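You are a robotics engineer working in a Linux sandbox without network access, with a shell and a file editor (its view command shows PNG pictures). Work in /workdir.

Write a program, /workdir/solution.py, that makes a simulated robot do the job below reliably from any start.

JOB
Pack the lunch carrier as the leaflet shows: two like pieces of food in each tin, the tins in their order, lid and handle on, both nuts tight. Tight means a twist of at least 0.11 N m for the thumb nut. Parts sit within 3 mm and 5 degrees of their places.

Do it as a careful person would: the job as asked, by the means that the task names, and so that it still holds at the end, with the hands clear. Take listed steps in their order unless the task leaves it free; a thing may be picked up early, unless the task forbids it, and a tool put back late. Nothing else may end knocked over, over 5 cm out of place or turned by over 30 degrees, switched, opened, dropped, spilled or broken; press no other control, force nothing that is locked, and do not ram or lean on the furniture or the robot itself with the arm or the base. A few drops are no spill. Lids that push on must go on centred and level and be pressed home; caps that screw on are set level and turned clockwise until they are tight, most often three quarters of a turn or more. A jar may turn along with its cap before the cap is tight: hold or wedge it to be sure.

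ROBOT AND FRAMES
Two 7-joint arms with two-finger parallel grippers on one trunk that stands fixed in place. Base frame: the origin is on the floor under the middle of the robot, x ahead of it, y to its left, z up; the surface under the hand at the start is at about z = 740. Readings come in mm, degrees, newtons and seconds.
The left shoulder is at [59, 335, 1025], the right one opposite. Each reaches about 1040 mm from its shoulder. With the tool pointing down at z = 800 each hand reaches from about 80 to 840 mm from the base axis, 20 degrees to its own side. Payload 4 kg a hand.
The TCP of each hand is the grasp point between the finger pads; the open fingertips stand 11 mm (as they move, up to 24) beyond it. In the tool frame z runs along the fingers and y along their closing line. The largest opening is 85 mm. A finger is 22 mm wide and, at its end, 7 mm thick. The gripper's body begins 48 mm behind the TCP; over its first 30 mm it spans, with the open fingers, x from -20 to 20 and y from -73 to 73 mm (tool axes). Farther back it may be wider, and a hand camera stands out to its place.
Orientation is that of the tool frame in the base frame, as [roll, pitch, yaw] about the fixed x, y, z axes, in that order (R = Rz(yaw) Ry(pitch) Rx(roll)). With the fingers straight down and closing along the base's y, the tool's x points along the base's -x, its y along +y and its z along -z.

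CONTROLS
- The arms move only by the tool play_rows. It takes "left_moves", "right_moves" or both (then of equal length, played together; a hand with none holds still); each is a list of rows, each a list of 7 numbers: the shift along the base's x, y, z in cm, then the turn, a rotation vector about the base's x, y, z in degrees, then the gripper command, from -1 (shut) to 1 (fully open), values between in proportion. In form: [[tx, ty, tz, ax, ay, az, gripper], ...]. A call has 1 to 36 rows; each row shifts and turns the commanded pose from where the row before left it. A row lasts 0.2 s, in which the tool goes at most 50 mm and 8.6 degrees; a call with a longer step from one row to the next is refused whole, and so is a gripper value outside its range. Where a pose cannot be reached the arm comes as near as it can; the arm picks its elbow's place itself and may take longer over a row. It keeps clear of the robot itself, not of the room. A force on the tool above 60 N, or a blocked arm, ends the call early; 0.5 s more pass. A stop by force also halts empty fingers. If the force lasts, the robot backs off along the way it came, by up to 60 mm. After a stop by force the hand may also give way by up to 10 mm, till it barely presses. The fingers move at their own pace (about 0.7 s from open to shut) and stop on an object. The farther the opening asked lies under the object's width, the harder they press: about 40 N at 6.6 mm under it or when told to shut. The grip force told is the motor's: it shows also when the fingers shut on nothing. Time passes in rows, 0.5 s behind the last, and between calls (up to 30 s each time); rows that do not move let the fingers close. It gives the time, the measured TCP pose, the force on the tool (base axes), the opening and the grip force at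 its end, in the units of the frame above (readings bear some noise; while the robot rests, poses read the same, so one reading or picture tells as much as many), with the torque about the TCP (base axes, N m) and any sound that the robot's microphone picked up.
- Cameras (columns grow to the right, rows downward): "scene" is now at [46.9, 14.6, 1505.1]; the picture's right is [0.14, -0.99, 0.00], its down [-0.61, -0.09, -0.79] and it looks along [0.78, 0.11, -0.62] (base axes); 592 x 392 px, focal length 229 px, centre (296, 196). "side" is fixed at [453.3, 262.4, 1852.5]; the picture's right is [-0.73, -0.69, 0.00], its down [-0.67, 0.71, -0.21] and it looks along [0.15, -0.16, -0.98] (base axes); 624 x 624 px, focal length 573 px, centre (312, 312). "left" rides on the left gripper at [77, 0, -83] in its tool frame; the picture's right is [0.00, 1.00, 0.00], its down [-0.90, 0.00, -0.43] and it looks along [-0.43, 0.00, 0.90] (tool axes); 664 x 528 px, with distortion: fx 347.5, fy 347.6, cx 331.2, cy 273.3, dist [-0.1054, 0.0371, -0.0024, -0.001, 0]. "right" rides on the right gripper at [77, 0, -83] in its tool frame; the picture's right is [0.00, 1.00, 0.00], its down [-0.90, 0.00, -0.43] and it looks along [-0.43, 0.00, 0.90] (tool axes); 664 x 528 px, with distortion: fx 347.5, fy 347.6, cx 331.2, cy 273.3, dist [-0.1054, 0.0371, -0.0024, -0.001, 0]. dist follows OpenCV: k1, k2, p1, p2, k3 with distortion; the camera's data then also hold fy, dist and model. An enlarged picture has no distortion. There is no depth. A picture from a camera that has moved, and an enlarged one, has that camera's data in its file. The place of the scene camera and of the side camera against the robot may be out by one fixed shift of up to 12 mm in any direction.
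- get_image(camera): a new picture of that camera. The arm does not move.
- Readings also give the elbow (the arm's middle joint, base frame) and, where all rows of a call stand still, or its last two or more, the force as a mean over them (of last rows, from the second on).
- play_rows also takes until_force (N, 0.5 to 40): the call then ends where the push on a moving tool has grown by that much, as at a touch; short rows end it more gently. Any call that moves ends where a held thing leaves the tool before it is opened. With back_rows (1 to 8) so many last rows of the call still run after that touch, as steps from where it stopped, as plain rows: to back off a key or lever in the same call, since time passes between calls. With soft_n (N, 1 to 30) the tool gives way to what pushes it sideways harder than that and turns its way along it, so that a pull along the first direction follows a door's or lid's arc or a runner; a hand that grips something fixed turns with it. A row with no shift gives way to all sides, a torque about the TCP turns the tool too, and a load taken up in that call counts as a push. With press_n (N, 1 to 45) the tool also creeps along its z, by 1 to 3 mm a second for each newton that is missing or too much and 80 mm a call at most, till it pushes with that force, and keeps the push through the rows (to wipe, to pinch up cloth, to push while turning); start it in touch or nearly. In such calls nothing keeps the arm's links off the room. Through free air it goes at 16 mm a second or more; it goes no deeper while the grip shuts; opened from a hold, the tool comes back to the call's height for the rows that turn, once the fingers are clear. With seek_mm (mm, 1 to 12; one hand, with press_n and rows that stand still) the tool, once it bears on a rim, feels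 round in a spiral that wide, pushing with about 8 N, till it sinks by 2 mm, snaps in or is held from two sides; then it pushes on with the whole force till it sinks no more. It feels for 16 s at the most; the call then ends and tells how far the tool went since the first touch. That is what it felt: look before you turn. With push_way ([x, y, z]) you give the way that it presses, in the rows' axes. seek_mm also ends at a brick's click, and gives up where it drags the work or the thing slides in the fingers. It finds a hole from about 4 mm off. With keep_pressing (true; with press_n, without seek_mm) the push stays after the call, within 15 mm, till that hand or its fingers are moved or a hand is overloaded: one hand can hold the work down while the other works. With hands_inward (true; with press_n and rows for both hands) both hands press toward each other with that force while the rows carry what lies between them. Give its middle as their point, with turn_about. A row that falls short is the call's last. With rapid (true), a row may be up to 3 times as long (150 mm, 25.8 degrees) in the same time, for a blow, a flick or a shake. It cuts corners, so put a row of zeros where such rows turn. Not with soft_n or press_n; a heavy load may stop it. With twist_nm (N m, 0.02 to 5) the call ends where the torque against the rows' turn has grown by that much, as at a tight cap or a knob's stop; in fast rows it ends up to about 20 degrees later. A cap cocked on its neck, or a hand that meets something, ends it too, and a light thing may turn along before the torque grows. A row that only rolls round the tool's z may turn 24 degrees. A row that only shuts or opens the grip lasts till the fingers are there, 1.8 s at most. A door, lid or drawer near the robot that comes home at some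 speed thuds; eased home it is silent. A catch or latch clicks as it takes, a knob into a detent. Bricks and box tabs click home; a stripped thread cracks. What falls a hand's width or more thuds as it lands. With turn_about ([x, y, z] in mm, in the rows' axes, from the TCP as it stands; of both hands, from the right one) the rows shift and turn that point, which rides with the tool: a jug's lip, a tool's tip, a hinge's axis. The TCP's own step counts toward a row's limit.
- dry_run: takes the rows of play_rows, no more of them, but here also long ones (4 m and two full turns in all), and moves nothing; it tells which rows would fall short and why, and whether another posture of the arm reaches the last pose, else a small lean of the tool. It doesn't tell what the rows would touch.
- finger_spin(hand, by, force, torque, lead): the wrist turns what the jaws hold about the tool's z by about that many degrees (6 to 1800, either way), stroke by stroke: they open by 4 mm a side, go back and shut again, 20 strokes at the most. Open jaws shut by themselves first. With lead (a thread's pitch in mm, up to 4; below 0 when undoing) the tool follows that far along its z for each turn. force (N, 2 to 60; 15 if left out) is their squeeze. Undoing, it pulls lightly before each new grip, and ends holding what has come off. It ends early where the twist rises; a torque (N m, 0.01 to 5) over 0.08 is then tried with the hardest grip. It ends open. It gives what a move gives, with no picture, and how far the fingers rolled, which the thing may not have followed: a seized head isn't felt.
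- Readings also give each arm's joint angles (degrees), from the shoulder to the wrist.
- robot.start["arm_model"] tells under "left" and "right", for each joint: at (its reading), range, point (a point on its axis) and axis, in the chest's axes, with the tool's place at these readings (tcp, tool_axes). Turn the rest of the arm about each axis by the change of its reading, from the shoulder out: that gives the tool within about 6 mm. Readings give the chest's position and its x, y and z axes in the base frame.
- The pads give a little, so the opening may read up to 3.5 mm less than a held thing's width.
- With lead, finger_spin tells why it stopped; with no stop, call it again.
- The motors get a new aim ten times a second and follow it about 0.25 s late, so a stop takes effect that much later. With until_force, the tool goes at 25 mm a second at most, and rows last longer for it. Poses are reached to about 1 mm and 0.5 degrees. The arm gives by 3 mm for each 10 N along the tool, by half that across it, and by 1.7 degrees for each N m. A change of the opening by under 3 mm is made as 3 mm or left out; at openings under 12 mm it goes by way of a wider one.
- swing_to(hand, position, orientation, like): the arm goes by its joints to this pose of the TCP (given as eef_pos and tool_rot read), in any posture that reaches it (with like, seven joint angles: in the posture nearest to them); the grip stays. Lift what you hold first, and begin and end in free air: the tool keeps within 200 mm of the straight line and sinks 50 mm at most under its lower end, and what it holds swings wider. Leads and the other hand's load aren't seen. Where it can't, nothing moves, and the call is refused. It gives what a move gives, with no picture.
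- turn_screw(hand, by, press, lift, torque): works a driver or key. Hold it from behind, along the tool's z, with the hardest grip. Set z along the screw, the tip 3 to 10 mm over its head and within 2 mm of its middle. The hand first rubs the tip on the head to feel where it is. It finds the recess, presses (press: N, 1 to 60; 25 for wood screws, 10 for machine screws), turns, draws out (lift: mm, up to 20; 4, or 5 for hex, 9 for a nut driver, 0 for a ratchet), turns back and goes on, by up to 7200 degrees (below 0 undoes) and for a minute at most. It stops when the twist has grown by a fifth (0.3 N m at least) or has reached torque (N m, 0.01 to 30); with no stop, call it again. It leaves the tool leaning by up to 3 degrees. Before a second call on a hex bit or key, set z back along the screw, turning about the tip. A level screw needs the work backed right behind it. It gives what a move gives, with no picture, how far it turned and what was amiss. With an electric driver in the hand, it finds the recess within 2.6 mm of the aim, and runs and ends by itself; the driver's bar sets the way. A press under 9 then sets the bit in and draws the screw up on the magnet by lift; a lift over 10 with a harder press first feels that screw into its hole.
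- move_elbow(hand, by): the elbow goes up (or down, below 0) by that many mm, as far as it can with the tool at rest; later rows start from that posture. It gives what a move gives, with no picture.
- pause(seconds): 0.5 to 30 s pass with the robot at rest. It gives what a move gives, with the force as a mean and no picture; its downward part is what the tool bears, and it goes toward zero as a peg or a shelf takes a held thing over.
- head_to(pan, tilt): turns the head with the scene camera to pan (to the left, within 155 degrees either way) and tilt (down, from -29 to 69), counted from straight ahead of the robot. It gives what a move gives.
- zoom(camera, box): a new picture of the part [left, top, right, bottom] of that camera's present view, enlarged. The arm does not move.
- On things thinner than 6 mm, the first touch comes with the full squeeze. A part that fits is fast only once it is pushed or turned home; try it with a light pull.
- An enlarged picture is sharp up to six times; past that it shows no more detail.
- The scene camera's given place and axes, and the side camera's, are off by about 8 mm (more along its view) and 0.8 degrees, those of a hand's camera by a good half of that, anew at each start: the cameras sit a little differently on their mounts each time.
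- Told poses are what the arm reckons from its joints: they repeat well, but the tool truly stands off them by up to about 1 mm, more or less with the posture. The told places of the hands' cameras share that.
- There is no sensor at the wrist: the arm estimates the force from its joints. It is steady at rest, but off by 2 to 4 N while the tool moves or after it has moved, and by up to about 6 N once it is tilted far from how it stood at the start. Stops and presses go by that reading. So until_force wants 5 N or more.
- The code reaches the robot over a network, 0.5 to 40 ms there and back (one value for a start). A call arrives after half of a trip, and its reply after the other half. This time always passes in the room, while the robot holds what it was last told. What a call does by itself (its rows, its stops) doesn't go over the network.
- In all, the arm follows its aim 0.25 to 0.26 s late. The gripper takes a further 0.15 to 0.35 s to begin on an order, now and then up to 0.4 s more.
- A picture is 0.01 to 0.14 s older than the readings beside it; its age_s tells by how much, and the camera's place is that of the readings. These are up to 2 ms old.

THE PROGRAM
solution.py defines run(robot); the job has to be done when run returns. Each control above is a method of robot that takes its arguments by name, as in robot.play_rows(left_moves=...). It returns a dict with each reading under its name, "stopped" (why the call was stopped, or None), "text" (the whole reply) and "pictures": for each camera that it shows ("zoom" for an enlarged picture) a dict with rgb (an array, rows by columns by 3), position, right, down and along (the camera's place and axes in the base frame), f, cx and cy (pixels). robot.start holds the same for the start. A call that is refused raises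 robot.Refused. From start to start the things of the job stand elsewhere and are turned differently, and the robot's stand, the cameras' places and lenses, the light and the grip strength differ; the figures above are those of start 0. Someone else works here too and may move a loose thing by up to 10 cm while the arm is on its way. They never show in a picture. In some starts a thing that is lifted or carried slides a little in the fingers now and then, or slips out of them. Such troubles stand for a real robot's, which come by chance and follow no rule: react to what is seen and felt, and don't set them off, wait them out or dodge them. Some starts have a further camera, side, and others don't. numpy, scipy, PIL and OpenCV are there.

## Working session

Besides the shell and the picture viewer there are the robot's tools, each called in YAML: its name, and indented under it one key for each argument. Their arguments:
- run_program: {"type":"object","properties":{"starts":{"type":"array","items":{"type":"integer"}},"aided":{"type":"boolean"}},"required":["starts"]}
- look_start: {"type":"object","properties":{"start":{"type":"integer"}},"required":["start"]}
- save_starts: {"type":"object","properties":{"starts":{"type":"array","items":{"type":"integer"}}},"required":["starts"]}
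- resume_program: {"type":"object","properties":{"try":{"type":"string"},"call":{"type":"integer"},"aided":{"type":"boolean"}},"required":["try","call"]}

Start 0 reads:
time_s: 0.0
left_eef_pos: [484.5, 246.0, 998.5]
left_tool_rot: [180.0, 0.0, 179.9]
left_force: [0.0, 0.0, 0.0]
left_torque: [0.0, 0.0, 0.0]
left_finger_gap: 85.0
left_finger_force: 0.2
left_joint angles: [-9.7, 22.1, -29.4, 91.1, 11.4, 69.7, 158.2]
left_elbow: [213.2, 361.9, 1416.2]
right_eef_pos: [494.8, -224.7, 1047.2]
right_tool_rot: [179.8, 0.1, 180.0]
right_force: [0.0, 0.0, 0.0]
right_torque: [0.0, 0.0, 0.0]
right_finger_gap: 85.0
right_finger_force: 0.0
right_joint angles: [-22.1, 29.7, -58.5, 81.2, 25.1, 82.8, 143.9]
right_elbow: [246.0, -414.0, 1392.9]
chest position: [0.1, 0.1, 1024.9]
chest axes: [[1.0, -0.0002, 0.0], [0.0002, 1.0, 0.0], [0.0, 0.0, 1.0]]
head pan, tilt: [8.1, 38.1]
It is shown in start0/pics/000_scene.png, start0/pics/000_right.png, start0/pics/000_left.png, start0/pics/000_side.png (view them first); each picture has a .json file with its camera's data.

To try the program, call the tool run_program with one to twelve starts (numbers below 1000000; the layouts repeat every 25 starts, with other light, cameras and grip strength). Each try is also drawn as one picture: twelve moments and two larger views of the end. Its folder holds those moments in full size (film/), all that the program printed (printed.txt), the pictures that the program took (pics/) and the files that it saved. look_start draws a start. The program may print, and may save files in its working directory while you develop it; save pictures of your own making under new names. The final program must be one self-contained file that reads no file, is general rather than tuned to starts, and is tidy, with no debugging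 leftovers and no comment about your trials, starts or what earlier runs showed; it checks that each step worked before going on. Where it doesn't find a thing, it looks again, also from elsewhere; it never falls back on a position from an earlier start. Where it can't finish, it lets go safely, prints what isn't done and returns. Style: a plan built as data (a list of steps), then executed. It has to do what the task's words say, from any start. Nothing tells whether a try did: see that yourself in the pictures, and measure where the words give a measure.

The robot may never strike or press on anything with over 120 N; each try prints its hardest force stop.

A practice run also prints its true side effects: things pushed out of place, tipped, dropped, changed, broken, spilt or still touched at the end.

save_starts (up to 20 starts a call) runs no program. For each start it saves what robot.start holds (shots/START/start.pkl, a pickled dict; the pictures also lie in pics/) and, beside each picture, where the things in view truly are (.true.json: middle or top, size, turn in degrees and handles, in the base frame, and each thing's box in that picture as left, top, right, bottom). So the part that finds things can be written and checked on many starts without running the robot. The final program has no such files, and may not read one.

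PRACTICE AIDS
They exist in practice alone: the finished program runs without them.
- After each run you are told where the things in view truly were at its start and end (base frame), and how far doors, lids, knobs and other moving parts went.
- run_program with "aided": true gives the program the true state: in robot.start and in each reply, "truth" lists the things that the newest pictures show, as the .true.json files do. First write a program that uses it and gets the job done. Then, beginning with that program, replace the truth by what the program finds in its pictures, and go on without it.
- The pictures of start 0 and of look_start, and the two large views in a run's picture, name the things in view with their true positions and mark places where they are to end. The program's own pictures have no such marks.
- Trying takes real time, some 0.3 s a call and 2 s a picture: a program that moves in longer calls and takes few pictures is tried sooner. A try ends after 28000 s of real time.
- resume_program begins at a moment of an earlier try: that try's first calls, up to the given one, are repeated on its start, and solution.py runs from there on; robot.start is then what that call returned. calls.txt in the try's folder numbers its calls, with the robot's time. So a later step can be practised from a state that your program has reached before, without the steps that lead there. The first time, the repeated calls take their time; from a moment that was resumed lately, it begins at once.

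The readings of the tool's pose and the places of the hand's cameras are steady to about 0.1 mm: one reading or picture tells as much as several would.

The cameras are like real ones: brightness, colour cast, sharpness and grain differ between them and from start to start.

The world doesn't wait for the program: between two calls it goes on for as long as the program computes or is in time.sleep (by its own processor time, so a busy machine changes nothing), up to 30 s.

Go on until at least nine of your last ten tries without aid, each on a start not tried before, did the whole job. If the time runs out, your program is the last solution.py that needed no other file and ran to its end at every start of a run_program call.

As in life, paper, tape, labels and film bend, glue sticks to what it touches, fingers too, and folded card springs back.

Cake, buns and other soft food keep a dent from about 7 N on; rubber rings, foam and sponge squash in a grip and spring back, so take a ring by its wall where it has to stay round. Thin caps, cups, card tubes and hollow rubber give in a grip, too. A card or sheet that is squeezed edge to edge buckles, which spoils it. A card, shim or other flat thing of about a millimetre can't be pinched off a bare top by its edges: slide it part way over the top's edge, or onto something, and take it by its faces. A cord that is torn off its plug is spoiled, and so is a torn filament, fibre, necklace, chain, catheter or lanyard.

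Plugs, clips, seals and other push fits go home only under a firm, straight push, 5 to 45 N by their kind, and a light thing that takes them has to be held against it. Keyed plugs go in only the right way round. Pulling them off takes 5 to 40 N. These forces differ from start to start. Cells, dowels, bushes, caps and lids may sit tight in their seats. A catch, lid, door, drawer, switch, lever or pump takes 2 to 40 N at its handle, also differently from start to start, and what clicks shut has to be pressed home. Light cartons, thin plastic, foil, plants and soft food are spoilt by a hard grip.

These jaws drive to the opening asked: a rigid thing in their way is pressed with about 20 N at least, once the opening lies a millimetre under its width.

```bash
cd /workdir; ls -laR . | head -50; nproc; free -g; python3 -c "import sys, numpy, scipy, cv2; print(sys.version, numpy.__version__, scipy.__version__, cv2.__version__)"
```

```text
.:
total 16
drwxr-xr-x  4 agent agent 4096 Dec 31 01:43 .
drwxr-xr-x 22 root  root  4096 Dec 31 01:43 ..
drwxr-xr-x  2 agent agent 4096 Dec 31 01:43 pics
drwxr-xr-x  3 agent agent 4096 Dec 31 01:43 start0

./pics:
total 8
drwxr-xr-x 2 agent agent 4096 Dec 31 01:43 .
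drwxr-xr-x 4 agent agent 4096 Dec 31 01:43 ..

./start0:
total 12
drwxr-xr-x 3 agent agent 4096 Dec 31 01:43 .
drwxr-xr-x 4 agent agent 4096 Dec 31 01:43 ..
drwxr-xr-x 2 agent agent 4096 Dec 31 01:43 pics

./start0/pics:
total 1684
drwxr-xr-x 2 agent agent   4096 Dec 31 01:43 .
drwxr-xr-x 3 agent agent   4096 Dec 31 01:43 ..
-rw-r--r-- 1 agent agent    271 Jan  1  1970 000_left.json
-rw-r--r-- 1 agent agent 401151 Jan  1  1970 000_left.png
-rw-r--r-- 1 agent agent    272 Jan  1  1970 000_right.json
-rw-r--r-- 1 agent agent 421743 Jan  1  1970 000_right.png
-rw-r--r-- 1 agent agent    192 Jan  1  1970 000_scene.json
-rw-r--r-- 1 agent agent 336696 Jan  1  1970 000_scene.png
-rw-r--r-- 1 agent agent    197 Jan  1  1970 000_side.json
-rw-r--r-- 1 agent agent 532882 Jan  1  1970 000_side.png
2
               total        used        free      shared  buff/cache   available
Mem:               3           0           3           0           0           3
Swap:              0           0           0
3.13.15 (main, Aug  5 2026, 12:25:43) [GCC 15.3.0] 2.3.5 1.16.1 4.12.0
```

View /workdir/start0/pics/000_scene.png

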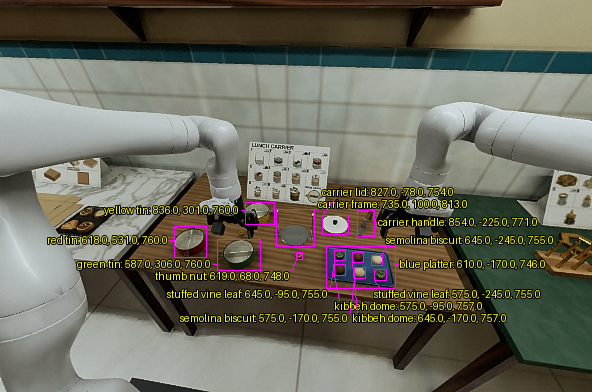

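View /workdir/start0/pics/000_right.png

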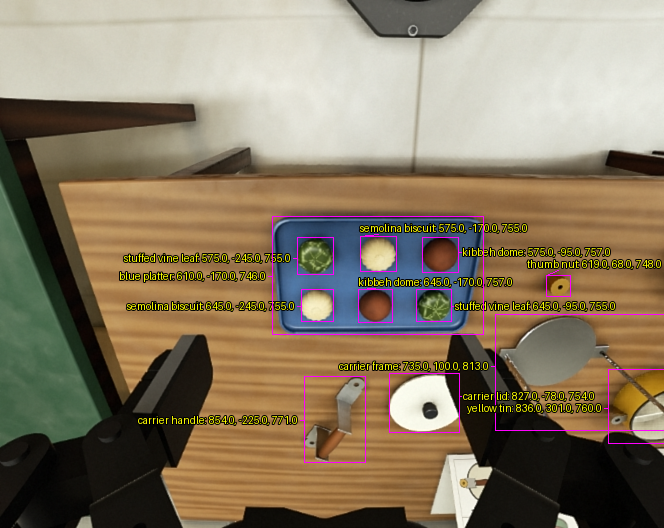

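View /workdir/start0/pics/000_left.png

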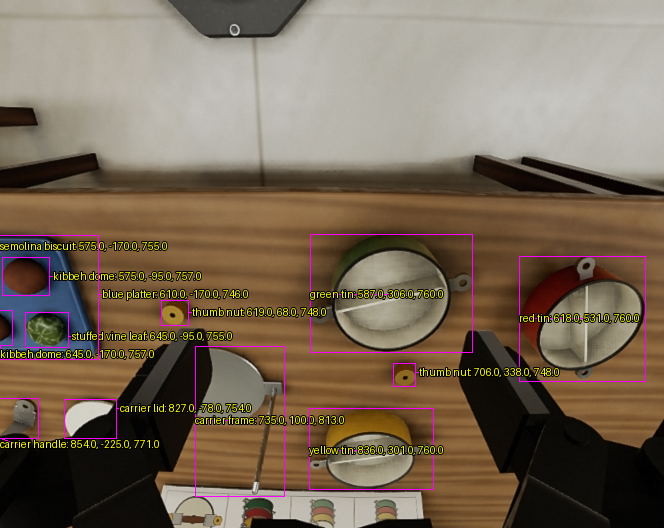

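View /workdir/start0/pics/000_side.png

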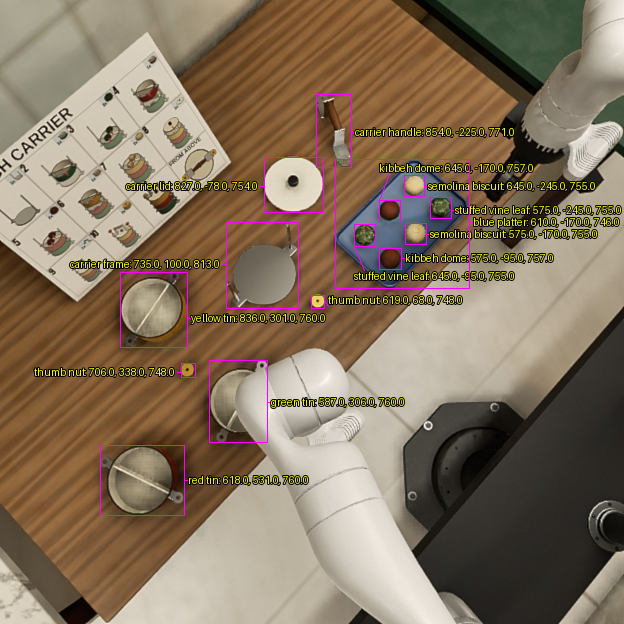

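save_starts:
  starts: [0,1,2,3,4,5,6,7,8,9,10,11,12]

```text
shots/0: start.pkl, pics/000_scene.true.json, pics/000_right.true.json, pics/000_left.true.json, pics/000_side.true.json
shots/1: start.pkl, pics/000_scene.true.json, pics/000_right.true.json, pics/000_left.true.json, pics/000_side.true.json
shots/2: start.pkl, pics/000_scene.true.json, pics/000_right.true.json, pics/000_left.true.json, pics/000_side.true.json
shots/3: start.pkl, pics/000_scene.true.json, pics/000_right.true.json, pics/000_left.true.json, pics/000_side.true.json
shots/4: start.pkl, pics/000_scene.true.json, pics/000_right.true.json, pics/000_left.true.json, pics/000_side.true.json
shots/5: start.pkl, pics/000_scene.true.json, pics/000_right.true.json, pics/000_left.true.json, pics/000_side.true.json
shots/6: start.pkl, pics/000_scene.true.json, pics/000_right.true.json, pics/000_left.true.json, pics/000_side.true.json
shots/7: start.pkl, pics/000_scene.true.json, pics/000_right.true.json, pics/000_left.true.json, pics/000_side.true.json
shots/8: start.pkl, pics/000_scene.true.json, pics/000_right.true.json, pics/000_left.true.json, pics/000_side.true.json
shots/9: start.pkl, pics/000_scene.true.json, pics/000_right.true.json, pics/000_left.true.json, pics/000_side.true.json
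shots/10: start.pkl, pics/000_scene.true.json, pics/000_right.true.json, pics/000_left.true.json, pics/000_side.true.json
shots/11: start.pkl, pics/000_scene.true.json, pics/000_right.true.json, pics/000_left.true.json, pics/000_side.true.json
shots/12: start.pkl, pics/000_scene.true.json, pics/000_right.true.json, pics/000_left.true.json, pics/000_side.true.json
```

```bash
cd /workdir; for f in start0/pics/*.json; do echo $f; cat $f; echo; done
```

```text
start0/pics/000_left.json
{"position": [406.8, 245.6, 1080.0], "right": [0.0002, 1.0, 0.0009], "down": [0.9031, -0.0006, 0.4294], "along": [0.4294, 0.0007, -0.9031], "f": 347.5, "cx": 331.2, "cy": 273.3, "fy": 347.6, "dist": [-0.1054, 0.0371, -0.0024, -0.001, 0], "model": "radial", "age_s": 0.09}
start0/pics/000_right.json
{"position": [417.1, -226.2, 1129.9], "right": [-0.0005, 1.0, 0.0039], "down": [0.903, -0.0013, 0.4297], "along": [0.4297, 0.0038, -0.903], "f": 347.5, "cx": 331.2, "cy": 273.3, "fy": 347.6, "dist": [-0.1054, 0.0371, -0.0024, -0.001, 0], "model": "radial", "age_s": 0.111}
start0/pics/000_scene.json
{"position": [46.9, 14.6, 1505.1], "right": [0.1401, -0.9901, 0.0], "down": [-0.6109, -0.0865, -0.7869], "along": [0.7792, 0.1103, -0.617], "f": 228.6, "cx": 296.0, "cy": 196.0, "age_s": 0.09}
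start0/pics/000_side.json
{"position": [453.3, 262.4, 1852.5], "right": [-0.7251, -0.6886, 0.0], "down": [-0.6725, 0.7082, -0.2148], "along": [0.1479, -0.1557, -0.9767], "f": 573.0, "cx": 312.0, "cy": 312.0, "age_s": 0.081}
```

save_starts:
  starts: [13,14,15,16,17,18,19,20,21,22,23,24]

```text
shots/13: start.pkl, pics/000_scene.true.json, pics/000_right.true.json, pics/000_left.true.json, pics/000_side.true.json
shots/14: start.pkl, pics/000_scene.true.json, pics/000_right.true.json, pics/000_left.true.json, pics/000_side.true.json
shots/15: start.pkl, pics/000_scene.true.json, pics/000_right.true.json, pics/000_left.true.json, pics/000_side.true.json
shots/16: start.pkl, pics/000_scene.true.json, pics/000_right.true.json, pics/000_left.true.json, pics/000_side.true.json
shots/17: start.pkl, pics/000_scene.true.json, pics/000_right.true.json, pics/000_left.true.json, pics/000_side.true.json
shots/18: start.pkl, pics/000_scene.true.json, pics/000_right.true.json, pics/000_left.true.json, pics/000_side.true.json
shots/19: start.pkl, pics/000_scene.true.json, pics/000_right.true.json, pics/000_left.true.json, pics/000_side.true.json
shots/20: start.pkl, pics/000_scene.true.json, pics/000_right.true.json, pics/000_left.true.json, pics/000_side.true.json
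shots/21: start.pkl, pics/000_scene.true.json, pics/000_right.true.json, pics/000_left.true.json, pics/000_side.true.json
shots/22: start.pkl, pics/000_scene.true.json, pics/000_right.true.json, pics/000_left.true.json, pics/000_side.true.json
shots/23: start.pkl, pics/000_scene.true.json, pics/000_right.true.json, pics/000_left.true.json, pics/000_side.true.json
shots/24: start.pkl, pics/000_scene.true.json, pics/000_right.true.json, pics/000_left.true.json, pics/000_side.true.json
```

```bash
cd /workdir; ls shots/0 shots/0/pics; cat shots/0/pics/000_side.true.json; python3 - <<'E'
import pickle
s=pickle.load(open('shots/0/start.pkl','rb'))
for k,v in s.items():
    if k=='pictures':
        for c,p in v.items(): print(c,{a:(b if a!='rgb' else b.shape) for a,b in p.items()})
    else: print(k,':',v)
E
```

```text
shots/0:
pics
start.pkl

shots/0/pics:
000_left.json
000_left.png
000_left.true.json
000_right.json
000_right.png
000_right.true.json
000_scene.json
000_scene.png
000_scene.true.json
000_side.json
000_side.png
000_side.true.json
{"time_s": 0.0, "things": [{"name": "carrier frame", "centre": [735.0, 100.0, 813.0], "size": [168.0, 126.0, 147.0], "yaw": -90.0, "tilt": 0, "foot_top_z": [740.0, 886.0], "box": [226, 222, 298, 308]}, {"name": "green tin", "centre": [587.0, 306.0, 760.0], "size": [169.0, 121.0, 40.0], "yaw": -75.0, "tilt": 0, "foot_top_z": [740.0, 780.0], "box": [209, 360, 267, 442]}, {"name": "stuffed vine leaf", "centre": [575.0, -245.0, 755.0], "size": [43.0, 43.0, 22.0], "yaw": -10.0, "tilt": 0, "foot_top_z": [744.0, 765.0], "box": [430, 197, 451, 218]}, {"name": "stuffed vine leaf", "centre": [645.0, -95.0, 755.0], "size": [43.0, 43.0, 22.0], "yaw": 30.0, "tilt": 0, "foot_top_z": [744.0, 765.0], "box": [354, 224, 375, 246]}, {"name": "red tin",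 "centre": [618.0, 531.0, 760.0], "size": [169.0, 121.0, 40.0], "yaw": 19.0, "tilt": 0, "foot_top_z": [740.0, 780.0], "box": [100, 445, 184, 515]}, {"name": "kibbeh dome", "centre": [575.0, -95.0, 757.0], "size": [43.0, 43.0, 27.0], "yaw": -90.0, "tilt": 0, "foot_top_z": [744.0, 771.0], "box": [379, 248, 401, 269]}, {"name": "kibbeh dome", "centre": [645.0, -170.0, 757.0], "size": [43.0, 43.0, 27.0], "yaw": 70.0, "tilt": 0, "foot_top_z": [744.0, 771.0], "box": [379, 200, 400, 221]}, {"name": "yellow tin", "centre": [836.0, 301.0, 760.0], "size": [169.0, 121.0, 40.0], "yaw": -78.0, "tilt": 0, "foot_top_z": [740.0, 780.0], "box": [120, 272, 187, 347]}, {"name": "semolina biscuit", "centre": [575.0, -170.0, 755.0], "size": [43.0, 43.0, 22.0], "yaw": -50.0, "tilt": 0, "foot_top_z": [744.0, 766.0], "box": [405, 223, 426, 244]}, {"name": "semolina biscuit", "centre": [645.0, -245.0, 755.0], "size": [43.0, 43.0, 22.0], "yaw": 110.0, "tilt": 0, "foot_top_z": [744.0, 766.0], "box": [404, 175, 424, 196]}, {"name": "carrier lid", "centre": [827.0, -78.0, 754.0], "size": [120.0, 120.0, 29.0], "yaw": 79.0, "tilt": 0, "foot_top_z": [740.0, 769.0], "box": [264, 157, 323, 212]}, {"name": "carrier handle", "centre": [854.0, -225.0, 771.0], "size": [175.0, 30.0, 62.0], "yaw": -28.0, "tilt": 0, "foot_top_z": [740.0, 802.0], "box": [316, 94, 351, 167]}, {"name": "thumb nut", "centre": [706.0, 338.0, 748.0], "size": [25.0, 25.0, 16.0], "yaw": -123.0, "tilt": 0, "foot_top_z": [740.0, 756.0], "box": [181, 363, 195, 377]}, {"name": "thumb nut", "centre": [619.0, 68.0, 748.0], "size": [25.0, 25.0, 16.0], "yaw": -17.0, "tilt": 0, "foot_top_z": [740.0, 756.0], "box": [311, 295, 324, 308]}, {"name": "blue platter", "centre": [610.0, -170.0, 746.0], "size": [250.0, 160.0, 12.0], "yaw": -90.0, "tilt":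 0, "foot_top_z": [740.0, 752.0], "box": [335, 159, 469, 288]}]}stopped : None
text : time_s: 0.0
left_eef_pos: [484.5, 246.0, 998.5]
left_tool_rot: [180.0, 0.0, 179.9]
left_force: [0.0, 0.0, 0.0]
left_torque: [0.0, 0.0, 0.0]
left_finger_gap: 85.0
left_finger_force: 0.2
left_joint angles: [-9.7, 22.1, -29.4, 91.1, 11.4, 69.7, 158.2]
left_elbow: [213.2, 361.9, 1416.2]
right_eef_pos: [494.8, -224.7, 1047.2]
right_tool_rot: [179.8, 0.1, 180.0]
right_force: [0.0, 0.0, 0.0]
right_torque: [0.0, 0.0, 0.0]
right_finger_gap: 85.0
right_finger_force: 0.0
right_joint angles: [-22.1, 29.7, -58.5, 81.2, 25.1, 82.8, 143.9]
right_elbow: [246.0, -414.0, 1392.9]
chest position: [0.1, 0.1, 1024.9]
chest axes: [[1.0, -0.0002, 0.0], [0.0002, 1.0, 0.0], [0.0, 0.0, 1.0]]
head pan, tilt: [8.1, 38.1]
time_s : 0.0
left_eef_pos : [484.5, 246.0, 998.5]
left_tool_rot : [180.0, 0.0, 179.9]
left_force : [0.0, 0.0, 0.0]
left_torque : [0.0, 0.0, 0.0]
left_finger_gap : 85.0
left_finger_force : 0.2
left_joint angles : [-9.7, 22.1, -29.4, 91.1, 11.4, 69.7, 158.2]
left_elbow : [213.2, 361.9, 1416.2]
right_eef_pos : [494.8, -224.7, 1047.2]
right_tool_rot : [179.8, 0.1, 180.0]
right_force : [0.0, 0.0, 0.0]
right_torque : [0.0, 0.0, 0.0]
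right_finger_gap : 85.0
right_finger_force : 0.0
right_joint angles : [-22.1, 29.7, -58.5, 81.2, 25.1, 82.8, 143.9]
right_elbow : [246.0, -414.0, 1392.9]
chest position : [0.1, 0.1, 1024.9]
chest axes : [[1.0, -0.0002, 0.0], [0.0002, 1.0, 0.0], [0.0, 0.0, 1.0]]
head pan, tilt : [8.1, 38.1]
scene {'position': array([  46.9,   14.6, 1505.1]), 'right': array([ 0.1401, -0.9901,  0.    ]), 'down': array([-0.6109, -0.0865, -0.7869]), 'along': array([ 0.7792,  0.1103, -0.617 ]), 'f': 228.6, 'cx': 296.0, 'cy': 196.0, 'age_s': 0.09, 'rgb': (392, 592, 3)}
right {'position': array([ 417.1, -226.2, 1129.9]), 'right': array([-5.0e-04,  1.0e+00,  3.9e-03]), 'down': array([ 0.903 , -0.0013,  0.4297]), 'along': array([ 0.4297,  0.0038, -0.903 ]), 'f': 347.5, 'cx': 331.2, 'cy': 273.3, 'fy': 347.6, 'dist': array([-0.1054,  0.0371, -0.0024, -0.001 ,  0.    ]), 'model': 'radial', 'age_s': 0.111, 'rgb': (528, 664, 3)}
left {'position': array([ 406.8,  245.6, 1080. ]), 'right': array([2.e-04, 1.e+00, 9.e-04]), 'down': array([ 9.031e-01, -6.000e-04,  4.294e-01]), 'along': array([ 4.294e-01,  7.000e-04, -9.031e-01]), 'f': 347.5, 'cx': 331.2, 'cy': 273.3, 'fy': 347.6, 'dist': array([-0.1054,  0.0371, -0.0024, -0.001 ,  0.    ]), 'model': 'radial', 'age_s': 0.09, 'rgb': (528, 664, 3)}
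side {'position': array([ 453.3,  262.4, 1852.5]), 'right': array([-0.7251, -0.6886,  0.    ]), 'down': array([-0.6725,  0.7082, -0.2148]), 'along': array([ 0.1479, -0.1557, -0.9767]), 'f': 573.0, 'cx': 312.0, 'cy': 312.0, 'age_s': 0.081, 'rgb': (624, 624, 3)}
arm_model : {'left': {'at': [-9.71, 22.15, -29.43, 91.07, 11.37, 69.73, 158.19], 'range': [[-175.0, 175.0], [-126.0, 126.0], [-175.0, 175.0], [2.0, 145.0], [-175.0, 175.0], [-117.0, 117.0], [-175.0, 175.0]], 'point': [[60.0, 330.0, -128.4], [59.1, 335.3, 0.0], [136.2, 355.0, 194.9], [212.4, 362.4, 390.9], [392.1, 283.6, 320.0], [484.3, 246.5, 283.4], [484.3, 246.2, 116.0]], 'axis': [[0.0, 0.0, -1.0], [-0.1687, 0.9857, 0.0], [0.3716, 0.0636, 0.9262], [0.3016, 0.9353, -0.1852], [0.8709, -0.3493, -0.3456], [0.3722, 0.9282, -0.0002], [0.0008, -0.0006, -1.0]], 'slides': [False, False, False, False, False, False, False], 'tcp': [484.4, 246.1, -26.1], 'tool_axes': [[-1.0, 0.0007, -0.0008], [0.0007, 1.0, -0.0006], [0.0008, -0.0006, -1.0]]}, 'right': {'at': [-22.08, 29.71, -58.53, 81.25, 25.12, 82.75, 143.92], 'range': [[-175.0, 175.0], [-126.0, 126.0], [-175.0, 175.0], [2.0, 145.0], [-175.0, 175.0], [-117.0, 117.0], [-175.0, 175.0]], 'point': [[60.0, -330.0, -128.4], [58.0, -335.0, 0.0], [152.2, -380.1, 182.7], [245.7, -414.4, 368.1], [409.8, -287.8, 345.1], [494.6, -225.8, 332.0], [494.7, -225.1, 164.5]], 'axis': [[0.0, 0.0, 1.0], [0.376, 0.9266, 0.0], [-0.4593, 0.1863, -0.8685], [-0.4902, 0.7623, 0.4227], [-0.8021, -0.5843, 0.1236], [-0.5886, 0.8084, 0.0017], [-0.0011, -0.0028, 1.0]], 'slides': [False, False, False, False, False, False, False], 'tcp': [494.9, -224.7, 22.5], 'tool_axes': [[-1.0, 0.0003, -0.0011], [0.0003, 1.0, 0.0028], [0.0011, 0.0028, -1.0]]}}
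```

```bash
cd /workdir; mkdir -p dev; cat > dev/summ.py <<'E'
import pickle, json, glob, numpy as np
for i in range(25):
    s=pickle.load(open(f'shots/{i}/start.pkl','rb'))
    th={}
    for f in sorted(glob.glob(f'shots/{i}/pics/*.true.json')):
        for t in json.load(open(f))['things']:
            th[(t['name'],tuple(t['centre']))]=t
    print('==',i,list(s['pictures']),'L',s['left_eef_pos'],s['left_tool_rot'],'R',s['right_eef_pos'],s['right_tool_rot'],'chest',s['chest position'],s['head pan, tilt'])
    for k in sorted(th):
        t=th[k]; print('    ',t['name'],t['centre'],t['size'],t['yaw'],t['tilt'],t['foot_top_z'])
E
python3 dev/summ.py > dev/summ.txt; head -120 dev/summ.txt
```

```text
== 0 ['scene', 'right', 'left', 'side'] L [484.5, 246.0, 998.5] [180.0, 0.0, 179.9] R [494.8, -224.7, 1047.2] [179.8, 0.1, 180.0] chest [0.1, 0.1, 1024.9] [8.1, 38.1]
     blue platter [610.0, -170.0, 746.0] [250.0, 160.0, 12.0] -90.0 0 [740.0, 752.0]
     carrier frame [735.0, 100.0, 813.0] [168.0, 126.0, 147.0] -90.0 0 [740.0, 886.0]
     carrier handle [854.0, -225.0, 771.0] [175.0, 30.0, 62.0] -28.0 0 [740.0, 802.0]
     carrier lid [827.0, -78.0, 754.0] [120.0, 120.0, 29.0] 79.0 0 [740.0, 769.0]
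     green tin [587.0, 306.0, 760.0] [169.0, 121.0, 40.0] -75.0 0 [740.0, 780.0]
     kibbeh dome [575.0, -95.0, 757.0] [43.0, 43.0, 27.0] -90.0 0 [744.0, 771.0]
     kibbeh dome [645.0, -170.0, 757.0] [43.0, 43.0, 27.0] 70.0 0 [744.0, 771.0]
     red tin [618.0, 531.0, 760.0] [169.0, 121.0, 40.0] 19.0 0 [740.0, 780.0]
     semolina biscuit [575.0, -170.0, 755.0] [43.0, 43.0, 22.0] -50.0 0 [744.0, 766.0]
     semolina biscuit [645.0, -245.0, 755.0] [43.0, 43.0, 22.0] 110.0 0 [744.0, 766.0]
     stuffed vine leaf [575.0, -245.0, 755.0] [43.0, 43.0, 22.0] -10.0 0 [744.0, 765.0]
     stuffed vine leaf [645.0, -95.0, 755.0] [43.0, 43.0, 22.0] 30.0 0 [744.0, 765.0]
     thumb nut [619.0, 68.0, 748.0] [25.0, 25.0, 16.0] -17.0 0 [740.0, 756.0]
     thumb nut [706.0, 338.0, 748.0] [25.0, 25.0, 16.0] -123.0 0 [740.0, 756.0]
     yellow tin [836.0, 301.0, 760.0] [169.0, 121.0, 40.0] -78.0 0 [740.0, 780.0]
== 1 ['scene', 'right', 'left', 'side'] L [509.7, 188.7, 1041.3] [-180.0, 0.0, 179.9] R [516.2, -169.5, 1019.4] [180.0, -0.1, 180.0] chest [-0.0, -0.1, 1024.8] [10.3, 47.0]
     blue platter [592.0, -104.0, 746.0] [250.0, 160.0, 12.0] -92.0 0 [740.0, 752.0]
     carrier frame [721.0, 180.0, 813.0] [168.0, 126.0, 147.0] -61.0 0 [740.0, 886.0]
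     carrier handle [848.0, -189.0, 771.0] [175.0, 30.0, 62.0] -164.0 0 [740.0, 802.0]
     carrier lid [849.0, -28.0, 754.0] [120.0, 120.0, 29.0] -88.0 0 [740.0, 769.0]
     green tin [574.0, 401.0, 760.0] [169.0, 121.0, 40.0] -85.0 0 [740.0, 780.0]
     kibbeh dome [560.0, -28.0, 757.0] [43.0, 43.0, 27.0] -92.0 0 [744.0, 771.0]
     kibbeh dome [627.0, -105.0, 757.0] [43.0, 43.0, 27.0] 68.0 0 [744.0, 771.0]
     red tin [690.0, 658.0, 760.0] [169.0, 121.0, 40.0] -162.0 0 [740.0, 780.0]
     semolina biscuit [557.0, -103.0, 755.0] [43.0, 43.0, 22.0] -52.0 0 [744.0, 766.0]
     semolina biscuit [625.0, -180.0, 755.0] [43.0, 43.0, 22.0] 108.0 0 [744.0, 766.0]
     stuffed vine leaf [555.0, -178.0, 755.0] [43.0, 43.0, 22.0] -12.0 0 [744.0, 765.0]
     stuffed vine leaf [629.0, -30.0, 755.0] [43.0, 43.0, 22.0] 28.0 0 [744.0, 765.0]
     thumb nut [556.0, 171.0, 748.0] [25.0, 25.0, 16.0] 121.0 0 [740.0, 756.0]
     thumb nut [576.0, 101.0, 748.0] [25.0, 25.0, 16.0] -66.0 0 [740.0, 756.0]
     yellow tin [747.0, 434.0, 760.0] [169.0, 121.0, 40.0] -108.0 0 [740.0, 780.0]
== 2 ['scene', 'right', 'left', 'side'] L [435.9, 146.7, 1046.2] [180.0, 0.0, -180.0] R [470.5, -272.0, 1042.6] [180.0, 0.0, 180.0] chest [-0.1, 0.0, 1024.8] [11.4, 50.4]
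     blue platter [559.0, -174.0, 746.0] [250.0, 160.0, 12.0] -102.0 0 [740.0, 752.0]
     carrier frame [661.0, 85.0, 813.0] [168.0, 126.0, 147.0] -94.0 0 [740.0, 886.0]
     carrier handle [775.0, -271.0, 771.0] [175.0, 30.0, 62.0] -10.0 0 [740.0, 802.0]
     carrier lid [760.0, -94.0, 754.0] [120.0, 120.0, 29.0] -104.0 0 [740.0, 769.0]
     green tin [562.0, 278.0, 760.0] [169.0, 121.0, 40.0] -92.0 0 [740.0, 780.0]
     kibbeh dome [541.0, -94.0, 757.0] [43.0, 43.0, 27.0] -102.0 0 [744.0, 771.0]
     kibbeh dome [593.0, -182.0, 757.0] [43.0, 43.0, 27.0] 58.0 0 [744.0, 771.0]
     red tin [741.0, 512.0, 760.0] [169.0, 121.0, 40.0] -111.0 0 [740.0, 780.0]
     semolina biscuit [525.0, -167.0, 755.0] [43.0, 43.0, 22.0] -62.0 0 [744.0, 766.0]
     semolina biscuit [577.0, -255.0, 755.0] [43.0, 43.0, 22.0] 98.0 0 [744.0, 766.0]
     stuffed vine leaf [509.0, -240.0, 755.0] [43.0, 43.0, 22.0] -22.0 0 [744.0, 765.0]
     stuffed vine leaf [609.0, -108.0, 755.0] [43.0, 43.0, 22.0] 18.0 0 [744.0, 765.0]
     thumb nut [519.0, 126.0, 748.0] [25.0, 25.0, 16.0] 8.0 0 [740.0, 756.0]
     thumb nut [553.0, 64.0, 748.0] [25.0, 25.0, 16.0] -42.0 0 [740.0, 756.0]
     yellow tin [771.0, 290.0, 760.0] [169.0, 121.0, 40.0] -110.0 0 [740.0, 780.0]
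== 3 ['scene', 'right', 'left', 'side'] L [499.6, 213.7, 1048.0] [180.0, 0.0, -180.0] R [425.3, -175.7, 1077.3] [-180.0, 0.1, 179.9] chest [-0.1, 0.1, 1024.8] [7.8, 47.0]
     blue platter [629.0, -60.0, 746.0] [250.0, 160.0, 12.0] -79.0 0 [740.0, 752.0]
     carrier frame [779.0, 191.0, 813.0] [168.0, 126.0, 147.0] -168.0 0 [740.0, 886.0]
     carrier handle [625.0, -253.0, 771.0] [175.0, 30.0, 62.0] 169.0 0 [740.0, 802.0]
     carrier lid [841.0, 2.0, 754.0] [120.0, 120.0, 29.0] -145.0 0 [740.0, 769.0]
     green tin [580.0, 438.0, 760.0] [169.0, 121.0, 40.0] -86.0 0 [740.0, 780.0]
     kibbeh dome [581.0, 7.0, 757.0] [43.0, 43.0, 27.0] -79.0 0 [744.0, 771.0]
     kibbeh dome [663.0, -54.0, 757.0] [43.0, 43.0, 27.0] 81.0 0 [744.0, 771.0]
     red tin [709.0, 641.0, 760.0] [169.0, 121.0, 40.0] 149.0 0 [740.0, 780.0]
     semolina biscuit [594.0, -67.0, 755.0] [43.0, 43.0, 22.0] -39.0 0 [744.0, 766.0]
     semolina biscuit [677.0, -128.0, 755.0] [43.0, 43.0, 22.0] 121.0 0 [744.0, 766.0]
     stuffed vine leaf [608.0, -140.0, 755.0] [43.0, 43.0, 22.0] 1.0 0 [744.0, 765.0]
     stuffed vine leaf [649.0, 20.0, 755.0] [43.0, 43.0, 22.0] 41.0 0 [744.0, 765.0]
     thumb nut [595.0, 263.0, 748.0] [25.0, 25.0, 16.0] -7.0 0 [740.0, 756.0]
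     thumb nut [619.0, 134.0, 748.0] [25.0, 25.0, 16.0] 92.0 0 [740.0, 756.0]
     yellow tin [788.0, 422.0, 760.0] [169.0, 121.0, 40.0] -88.0 0 [740.0, 780.0]
== 4 ['scene', 'right', 'left', 'side'] L [465.4, 280.6, 1077.7] [-179.7, -0.1, -180.0] R [452.2, -83.3, 1047.2] [-180.0, 0.0, 180.0] chest [-0.1, 0.0, 1024.9] [12.5, 48.2]
     blue platter [549.0, -22.0, 746.0] [250.0, 160.0, 12.0] -94.0 0 [740.0, 752.0]
     carrier frame [697.0, 290.0, 813.0] [168.0, 126.0, 147.0] 109.0 0 [740.0, 886.0]
     carrier handle [727.0, -173.0, 771.0] [175.0, 30.0, 62.0] -135.0 0 [740.0, 802.0]
     carrier lid [786.0, 40.0, 754.0] [120.0, 120.0, 29.0] -98.0 0 [740.0, 769.0]
     green tin [530.0, 391.0, 760.0] [169.0, 121.0, 40.0] 92.0 0 [740.0, 780.0]
     kibbeh dome [519.0, 55.0, 757.0] [43.0, 43.0, 27.0] -94.0 0 [744.0, 771.0]
     kibbeh dome [584.0, -25.0, 757.0] [43.0, 43.0, 27.0] 66.0 0 [744.0, 771.0]
     red tin [639.0, 697.0, 760.0] [169.0, 121.0, 40.0] -154.0 0 [740.0, 780.0]
     semolina biscuit [514.0, -20.0, 755.0] [43.0, 43.0, 22.0] -54.0 0 [744.0, 766.0]
     semolina biscuit [580.0, -99.0, 755.0] [43.0, 43.0, 22.0] 106.0 0 [744.0, 766.0]
     stuffed vine leaf [510.0, -95.0, 755.0] [43.0, 43.0, 22.0] -14.0 0 [744.0, 765.0]
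     stuffed vine leaf [589.0, 50.0, 755.0] [43.0, 43.0, 22.0] 26.0 0 [744.0, 765.0]
     thumb nut [557.0, 179.0, 748.0] [25.0, 25.0, 16.0] -47.0 0 [740.0, 756.0]
     thumb nut [836.0, 186.0, 748.0] [25.0, 25.0, 16.0] 142.0 0 [740.0, 756.0]
     yellow tin [712.0, 499.0, 760.0] [169.0, 121.0, 40.0] -174.0 0 [740.0, 780.0]
== 5 ['scene', 'right', 'left', 'side'] L [470.5, 272.4, 1024.0] [180.0, 0.0, -179.9] R [517.6, -165.6, 1043.0] [180.0, 0.0, 180.0] chest [-0.0, 0.1, 1024.9] [11.5, 49.9]
     blue platter [597.0, -101.0, 746.0] [250.0, 160.0, 12.0] -84.0 0 [740.0, 752.0]
     carrier frame [734.0, 169.0, 813.0] [168.0, 126.0, 147.0] -8.0 0 [740.0, 886.0]
     carrier handle [639.0, -301.0, 771.0] [175.0, 30.0, 62.0] 9.0 0 [740.0, 802.0]
     carrier lid [783.0, -51.0, 754.0] [120.0, 120.0, 29.0] 165.0 0 [740.0, 769.0]
     green tin [600.0, 350.0, 760.0] [169.0, 121.0, 40.0] -87.0 0 [740.0, 780.0]
     kibbeh dome [554.0, -30.0, 757.0] [43.0, 43.0, 27.0] -84.0 0 [744.0, 771.0]
     kibbeh dome [632.0, -97.0, 757.0] [43.0, 43.0, 27.0] 76.0 0 [744.0, 771.0]
     red tin [694.0, 558.0, 760.0] [169.0, 121.0, 40.0] 95.0 0 [740.0, 780.0]
     semolina biscuit [562.0, -104.0, 755.0] [43.0, 43.0, 22.0] -44.0 0 [744.0, 766.0]
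     semolina biscuit [639.0, -172.0, 755.0] [43.0, 43.0, 22.0] 116.0 0 [744.0, 766.0]
     stuffed vine leaf [569.0, -179.0, 755.0] [43.0, 43.0, 22.0] -4.0 0 [744.0, 765.0]
     stuffed vine leaf [624.0, -23.0, 755.0] [43.0, 43.0, 22.0] 36.0 0 [744.0, 765.0]
     thumb nut [577.0, 521.0, 748.0] [25.0, 25.0, 16.0] -161.0 0 [740.0, 756.0]
     thumb nut [738.0, -161.0, 748.0] [25.0, 25.0, 16.0] -42.0 0 [740.0, 756.0]
     yellow tin [775.0, 353.0, 760.0] [169.0, 121.0, 40.0] -80.0 0 [740.0, 780.0]
== 6 ['scene', 'right', 'left', 'side'] L [529.7, 335.8, 1014.5] [-180.0, 0.1, -180.0] R [497.5, -219.2, 1057.3] [180.0, 0.3, -180.0] chest [0.1, 0.1, 1024.7] [16.7, 47.3]
     blue platter [610.0, -70.0, 746.0] [250.0, 160.0, 12.0] -90.0 0 [740.0, 752.0]
     carrier frame [717.0, 183.0, 813.0] [168.0, 126.0, 147.0] 157.0 0 [740.0, 886.0]
     carrier handle [860.0, -161.0, 771.0] [175.0, 30.0, 62.0] -144.0 0 [740.0, 802.0]
     carrier lid [816.0, -12.0, 754.0] [120.0, 120.0, 29.0] -100.0 0 [740.0, 769.0]
     green tin [621.0, 417.0, 760.0] [169.0, 121.0, 40.0] -77.0 0 [740.0, 780.0]
     kibbeh dome [575.0, 5.0, 757.0] [43.0, 43.0, 27.0] -90.0 0 [744.0, 771.0]
     kibbeh dome [645.0, -70.0, 757.0] [43.0, 43.0, 27.0] 70.0 0 [744.0, 771.0]
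     red tin [686.0, 676.0, 760.0] [169.0, 121.0, 40.0] -135.0 0 [740.0, 780.0]
     semolina biscuit [575.0, -70.0, 755.0] [43.0, 43.0, 22.0] -50.0 0 [744.0, 766.0]
     semolina biscuit [645.0, -145.0, 755.0] [43.0, 43.0, 22.0] 110.0 0 [744.0, 766.0]
     stuffed vine leaf [575.0, -145.0, 755.0] [43.0, 43.0, 22.0] -10.0 0 [744.0, 765.0]
     stuffed vine leaf [645.0, 5.0, 755.0] [43.0, 43.0, 22.0] 30.0 0 [744.0, 765.0]
     thumb nut [536.0, 155.0, 748.0] [25.0, 25.0, 16.0] -39.0 0 [740.0, 756.0]
     thumb nut [566.0, 99.0, 748.0] [25.0, 25.0, 16.0] 45.0 0 [740.0, 756.0]
     yellow tin [788.0, 417.0, 760.0] [169.0, 121.0, 40.0] -83.0 0 [740.0, 780.0]
== 7 ['scene', 'right', 'left', 'side'] L [524.2, 143.7, 1002.5] [180.0, 0.1, -179.9] R [479.4, -256.1, 1002.6] [180.0, 0.0, -179.9] chest [-0.0, 0.2, 1024.7] [7.3, 50.8]
     blue platter [545.0, -167.0, 746.0] [250.0, 160.0, 12.0] -96.0 0 [740.0, 752.0]
     carrier frame [626.0, 124.0, 813.0] [168.0, 126.0, 147.0] -178.0 0 [740.0, 886.0]
     carrier handle [780.0, -308.0, 771.0] [175.0, 30.0, 62.0] 50.0 0 [740.0, 802.0]
     carrier lid [726.0, -34.0, 754.0] [120.0, 120.0, 29.0] -171.0 0 [740.0, 769.0]
     green tin [559.0, 377.0, 760.0] [169.0, 121.0, 40.0] 2.0 0 [740.0, 780.0]
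     kibbeh dome [518.0, -88.0, 757.0] [43.0, 43.0, 27.0] -96.0 0 [744.0, 771.0]
     kibbeh dome [580.0, -171.0, 757.0] [43.0, 43.0, 27.0] 64.0 0 [744.0, 771.0]
```

```bash
cd /workdir; python3 - <<'E'
import pickle, numpy as np, cv2
ims=[]
for i in range(25):
    s=pickle.load(open(f'shots/{i}/start.pkl','rb'))
    im=s['pictures']['scene']['rgb'][...,::-1].copy()
    cv2.putText(im,str(i),(5,25),0,0.9,(0,255,255),2)
    ims.append(im)
print({im.shape for im in ims})
ims=[cv2.resize(im,(592,392)) for im in ims]
for k in range(3):
    sub=ims[k*9:k*9+9]
    while len(sub)<9: sub.append(np.zeros_like(ims[0]))
    cv2.imwrite(f'dev/scenes{k}.png',np.vstack([np.hstack(sub[r*3:r*3+3]) for r in range(3)]))
E
```

```text
{(392, 592, 3)}
```

View /workdir/dev/scenes0.png

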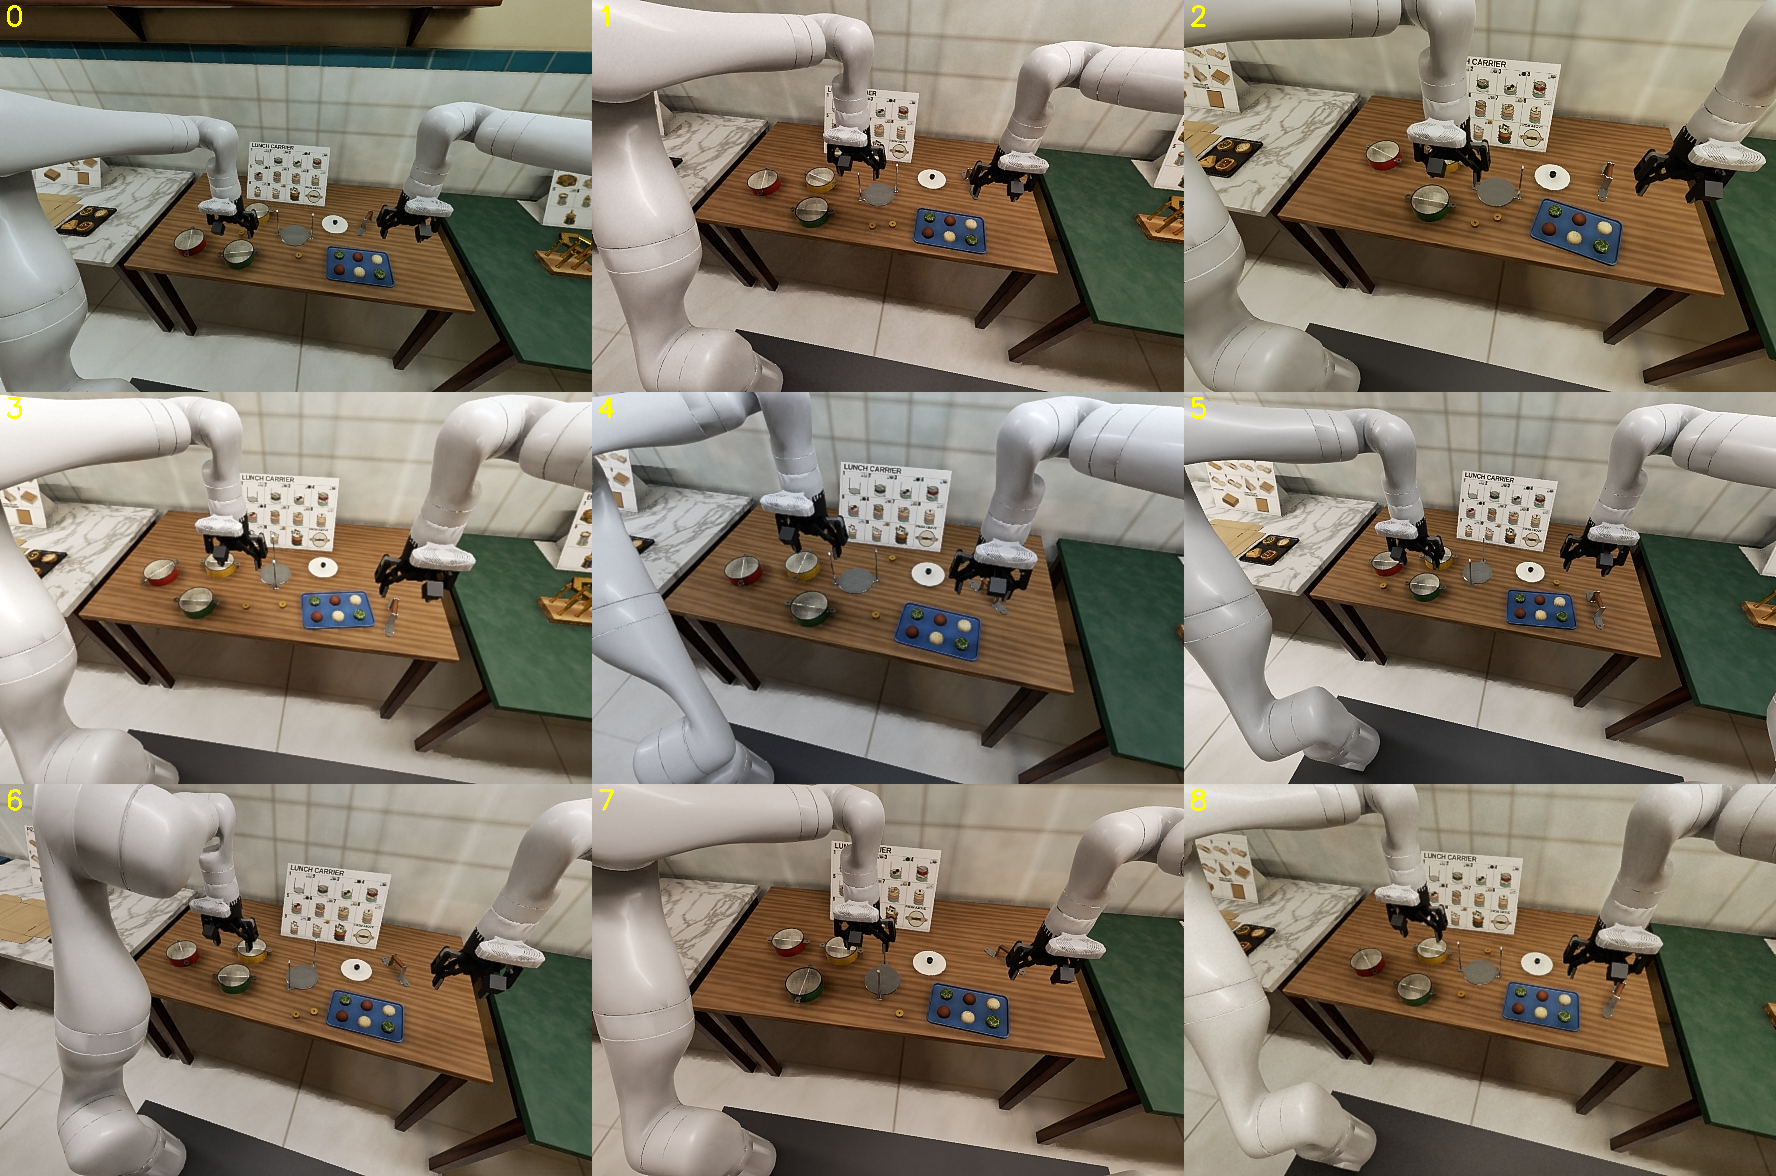

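```bash
cd /workdir; python3 - <<'E'
import pickle, json, glob, numpy as np
for i in range(25):
    s=pickle.load(open(f'shots/{i}/start.pkl','rb'))
    th={}
    for f in sorted(glob.glob(f'shots/{i}/pics/*.true.json')):
        for t in json.load(open(f))['things']:
            th[(t['name'],tuple(t['centre']))]=t
    out=f"{i:2d} {len(s['pictures'])} n={len(th)} "
    for k in sorted(th):
        t=th[k]
        if t['size'][0]==43: continue
        nm={'blue platter':'P','carrier frame':'F','carrier handle':'H','carrier lid':'L','green tin':'G','red tin':'R','yellow tin':'Y','thumb nut':'N'}.get(t['name'],t['name'])
        out+=f"{nm}({t['centre'][0]:.0f},{t['centre'][1]:.0f}"+(f",{t['yaw']:.0f}" if nm not in 'LN' else '')+") "
    print(out, {t['foot_top_z'][0] for t in th.values()})
E
```

```text
 0 4 n=15 P(610,-170,-90) F(735,100,-90) H(854,-225,-28) L(827,-78) G(587,306,-75) R(618,531,19) N(619,68) N(706,338) Y(836,301,-78)  {744.0, 740.0}
 1 4 n=15 P(592,-104,-92) F(721,180,-61) H(848,-189,-164) L(849,-28) G(574,401,-85) R(690,658,-162) N(556,171) N(576,101) Y(747,434,-108)  {744.0, 740.0}
 2 4 n=15 P(559,-174,-102) F(661,85,-94) H(775,-271,-10) L(760,-94) G(562,278,-92) R(741,512,-111) N(519,126) N(553,64) Y(771,290,-110)  {744.0, 740.0}
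 3 4 n=15 P(629,-60,-79) F(779,191,-168) H(625,-253,169) L(841,2) G(580,438,-86) R(709,641,149) N(595,263) N(619,134) Y(788,422,-88)  {744.0, 740.0}
 4 4 n=15 P(549,-22,-94) F(697,290,109) H(727,-173,-135) L(786,40) G(530,391,92) R(639,697,-154) N(557,179) N(836,186) Y(712,499,-174)  {744.0, 740.0}
 5 4 n=15 P(597,-101,-84) F(734,169,-8) H(639,-301,9) L(783,-51) G(600,350,-87) R(694,558,95) N(577,521) N(738,-161) Y(775,353,-80)  {744.0, 740.0}
 6 4 n=15 P(610,-70,-90) F(717,183,157) H(860,-161,-144) L(816,-12) G(621,417,-77) R(686,676,-135) N(536,155) N(566,99) Y(788,417,-83)  {744.0, 740.0}
 7 4 n=15 P(545,-167,-96) F(626,124,-178) H(780,-308,50) L(726,-34) G(559,377,2) R(750,505,-89) N(494,49) N(797,135) Y(735,294,-94)  {744.0, 740.0}
 8 4 n=15 P(568,-74,-90) F(672,164,-89) H(646,-315,-22) L(760,-42) G(530,364,-95) R(618,594,-130) N(550,203) N(784,157) Y(730,371,-95)  {744.0, 740.0}
 9 4 n=15 P(548,-75,-86) F(683,192,-87) H(813,-185,-167) L(773,-6) G(504,419,89) R(688,624,128) N(521,197) N(821,240) Y(693,411,-89)  {744.0, 740.0}
10 4 n=15 P(555,-79,-101) F(752,165,-3) H(750,-301,79) L(749,-66) G(547,361,-84) R(753,555,98) N(467,149) N(698,300) Y(797,347,-87)  {744.0, 740.0}
11 4 n=15 P(549,-195,-88) F(712,98,79) H(745,-286,-28) L(728,-139) G(566,296,-87) R(716,503,71) N(468,157) N(602,142) Y(779,299,-90)  {744.0, 740.0}
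12 4 n=15 P(634,-104,-87) F(674,204,-17) H(845,-173,60) L(825,18) G(609,394,-92) R(777,615,-20) N(539,248) N(725,70) Y(781,391,-90)  {744.0, 740.0}
13 4 n=15 P(556,-137,-96) F(669,133,12) H(878,-207,81) L(733,-37) G(534,384,-91) R(750,567,63) N(477,89) N(648,369) Y(783,341,-111)  {744.0, 740.0}
14 4 n=15 P(584,-159,-87) F(711,138,-172) H(789,-266,65) L(771,-57) G(582,386,-180) R(819,542,-6) N(516,23) N(584,176) Y(788,356,-96)  {744.0, 740.0}
15 4 n=15 P(557,-91,-97) F(685,150,-90) H(731,-344,127) L(777,-71) G(535,357,-88) R(628,585,78) N(549,161) N(814,53) Y(751,378,-102)  {744.0, 740.0}
16 4 n=15 P(562,-103,-91) F(760,182,80) H(594,-315,31) L(723,-100) G(593,332,-97) R(556,572,63) N(637,90) N(877,181) Y(794,429,-24)  {744.0, 740.0}
17 4 n=15 P(591,-90,-95) F(690,190,176) H(675,-271,7) L(804,-8) G(611,449,-94) R(797,691,-157) N(645,301) N(711,307) Y(825,392,-89)  {744.0, 740.0}
18 4 n=15 P(612,-250,-80) F(695,33,-78) H(889,-325,-25) L(887,-40) G(591,265,-90) R(657,490,70) N(537,137) N(538,63) Y(841,279,-85)  {744.0, 740.0}
19 4 n=15 P(551,-8,-88) F(712,221,177) H(750,-209,53) L(753,-14) G(540,354,-88) R(668,656,-104) N(592,205) N(661,376) Y(784,397,-100)  {744.0, 740.0}
20 4 n=15 P(560,-151,-87) F(565,177,-153) H(808,-207,13) L(764,45) G(521,417,69) R(802,617,-29) N(707,315) N(737,227) Y(737,433,9)  {744.0, 740.0}
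21 4 n=15 P(587,-160,-92) F(699,155,5) H(816,-245,-39) L(873,-16) G(595,334,-96) R(656,607,76) N(763,291) N(829,304) Y(873,468,11)  {744.0, 740.0}
22 4 n=15 P(556,-119,-99) F(758,146,-46) H(719,-257,79) L(747,-71) G(531,307,84) R(750,609,95) N(556,79) N(582,179) Y(766,377,-1)  {744.0, 740.0}
23 4 n=15 P(569,-216,-88) F(722,94,176) H(834,-275,-78) L(754,-102) G(558,308,-32) R(610,551,5) N(529,87) N(868,-25) Y(790,279,89)  {744.0, 740.0}
24 4 n=15 P(607,-144,-88) F(732,99,-84) H(877,-253,-13) L(799,-108) G(641,306,-74) R(738,573,28) N(550,83) N(624,82) Y(810,347,-97)  {744.0, 740.0}
```

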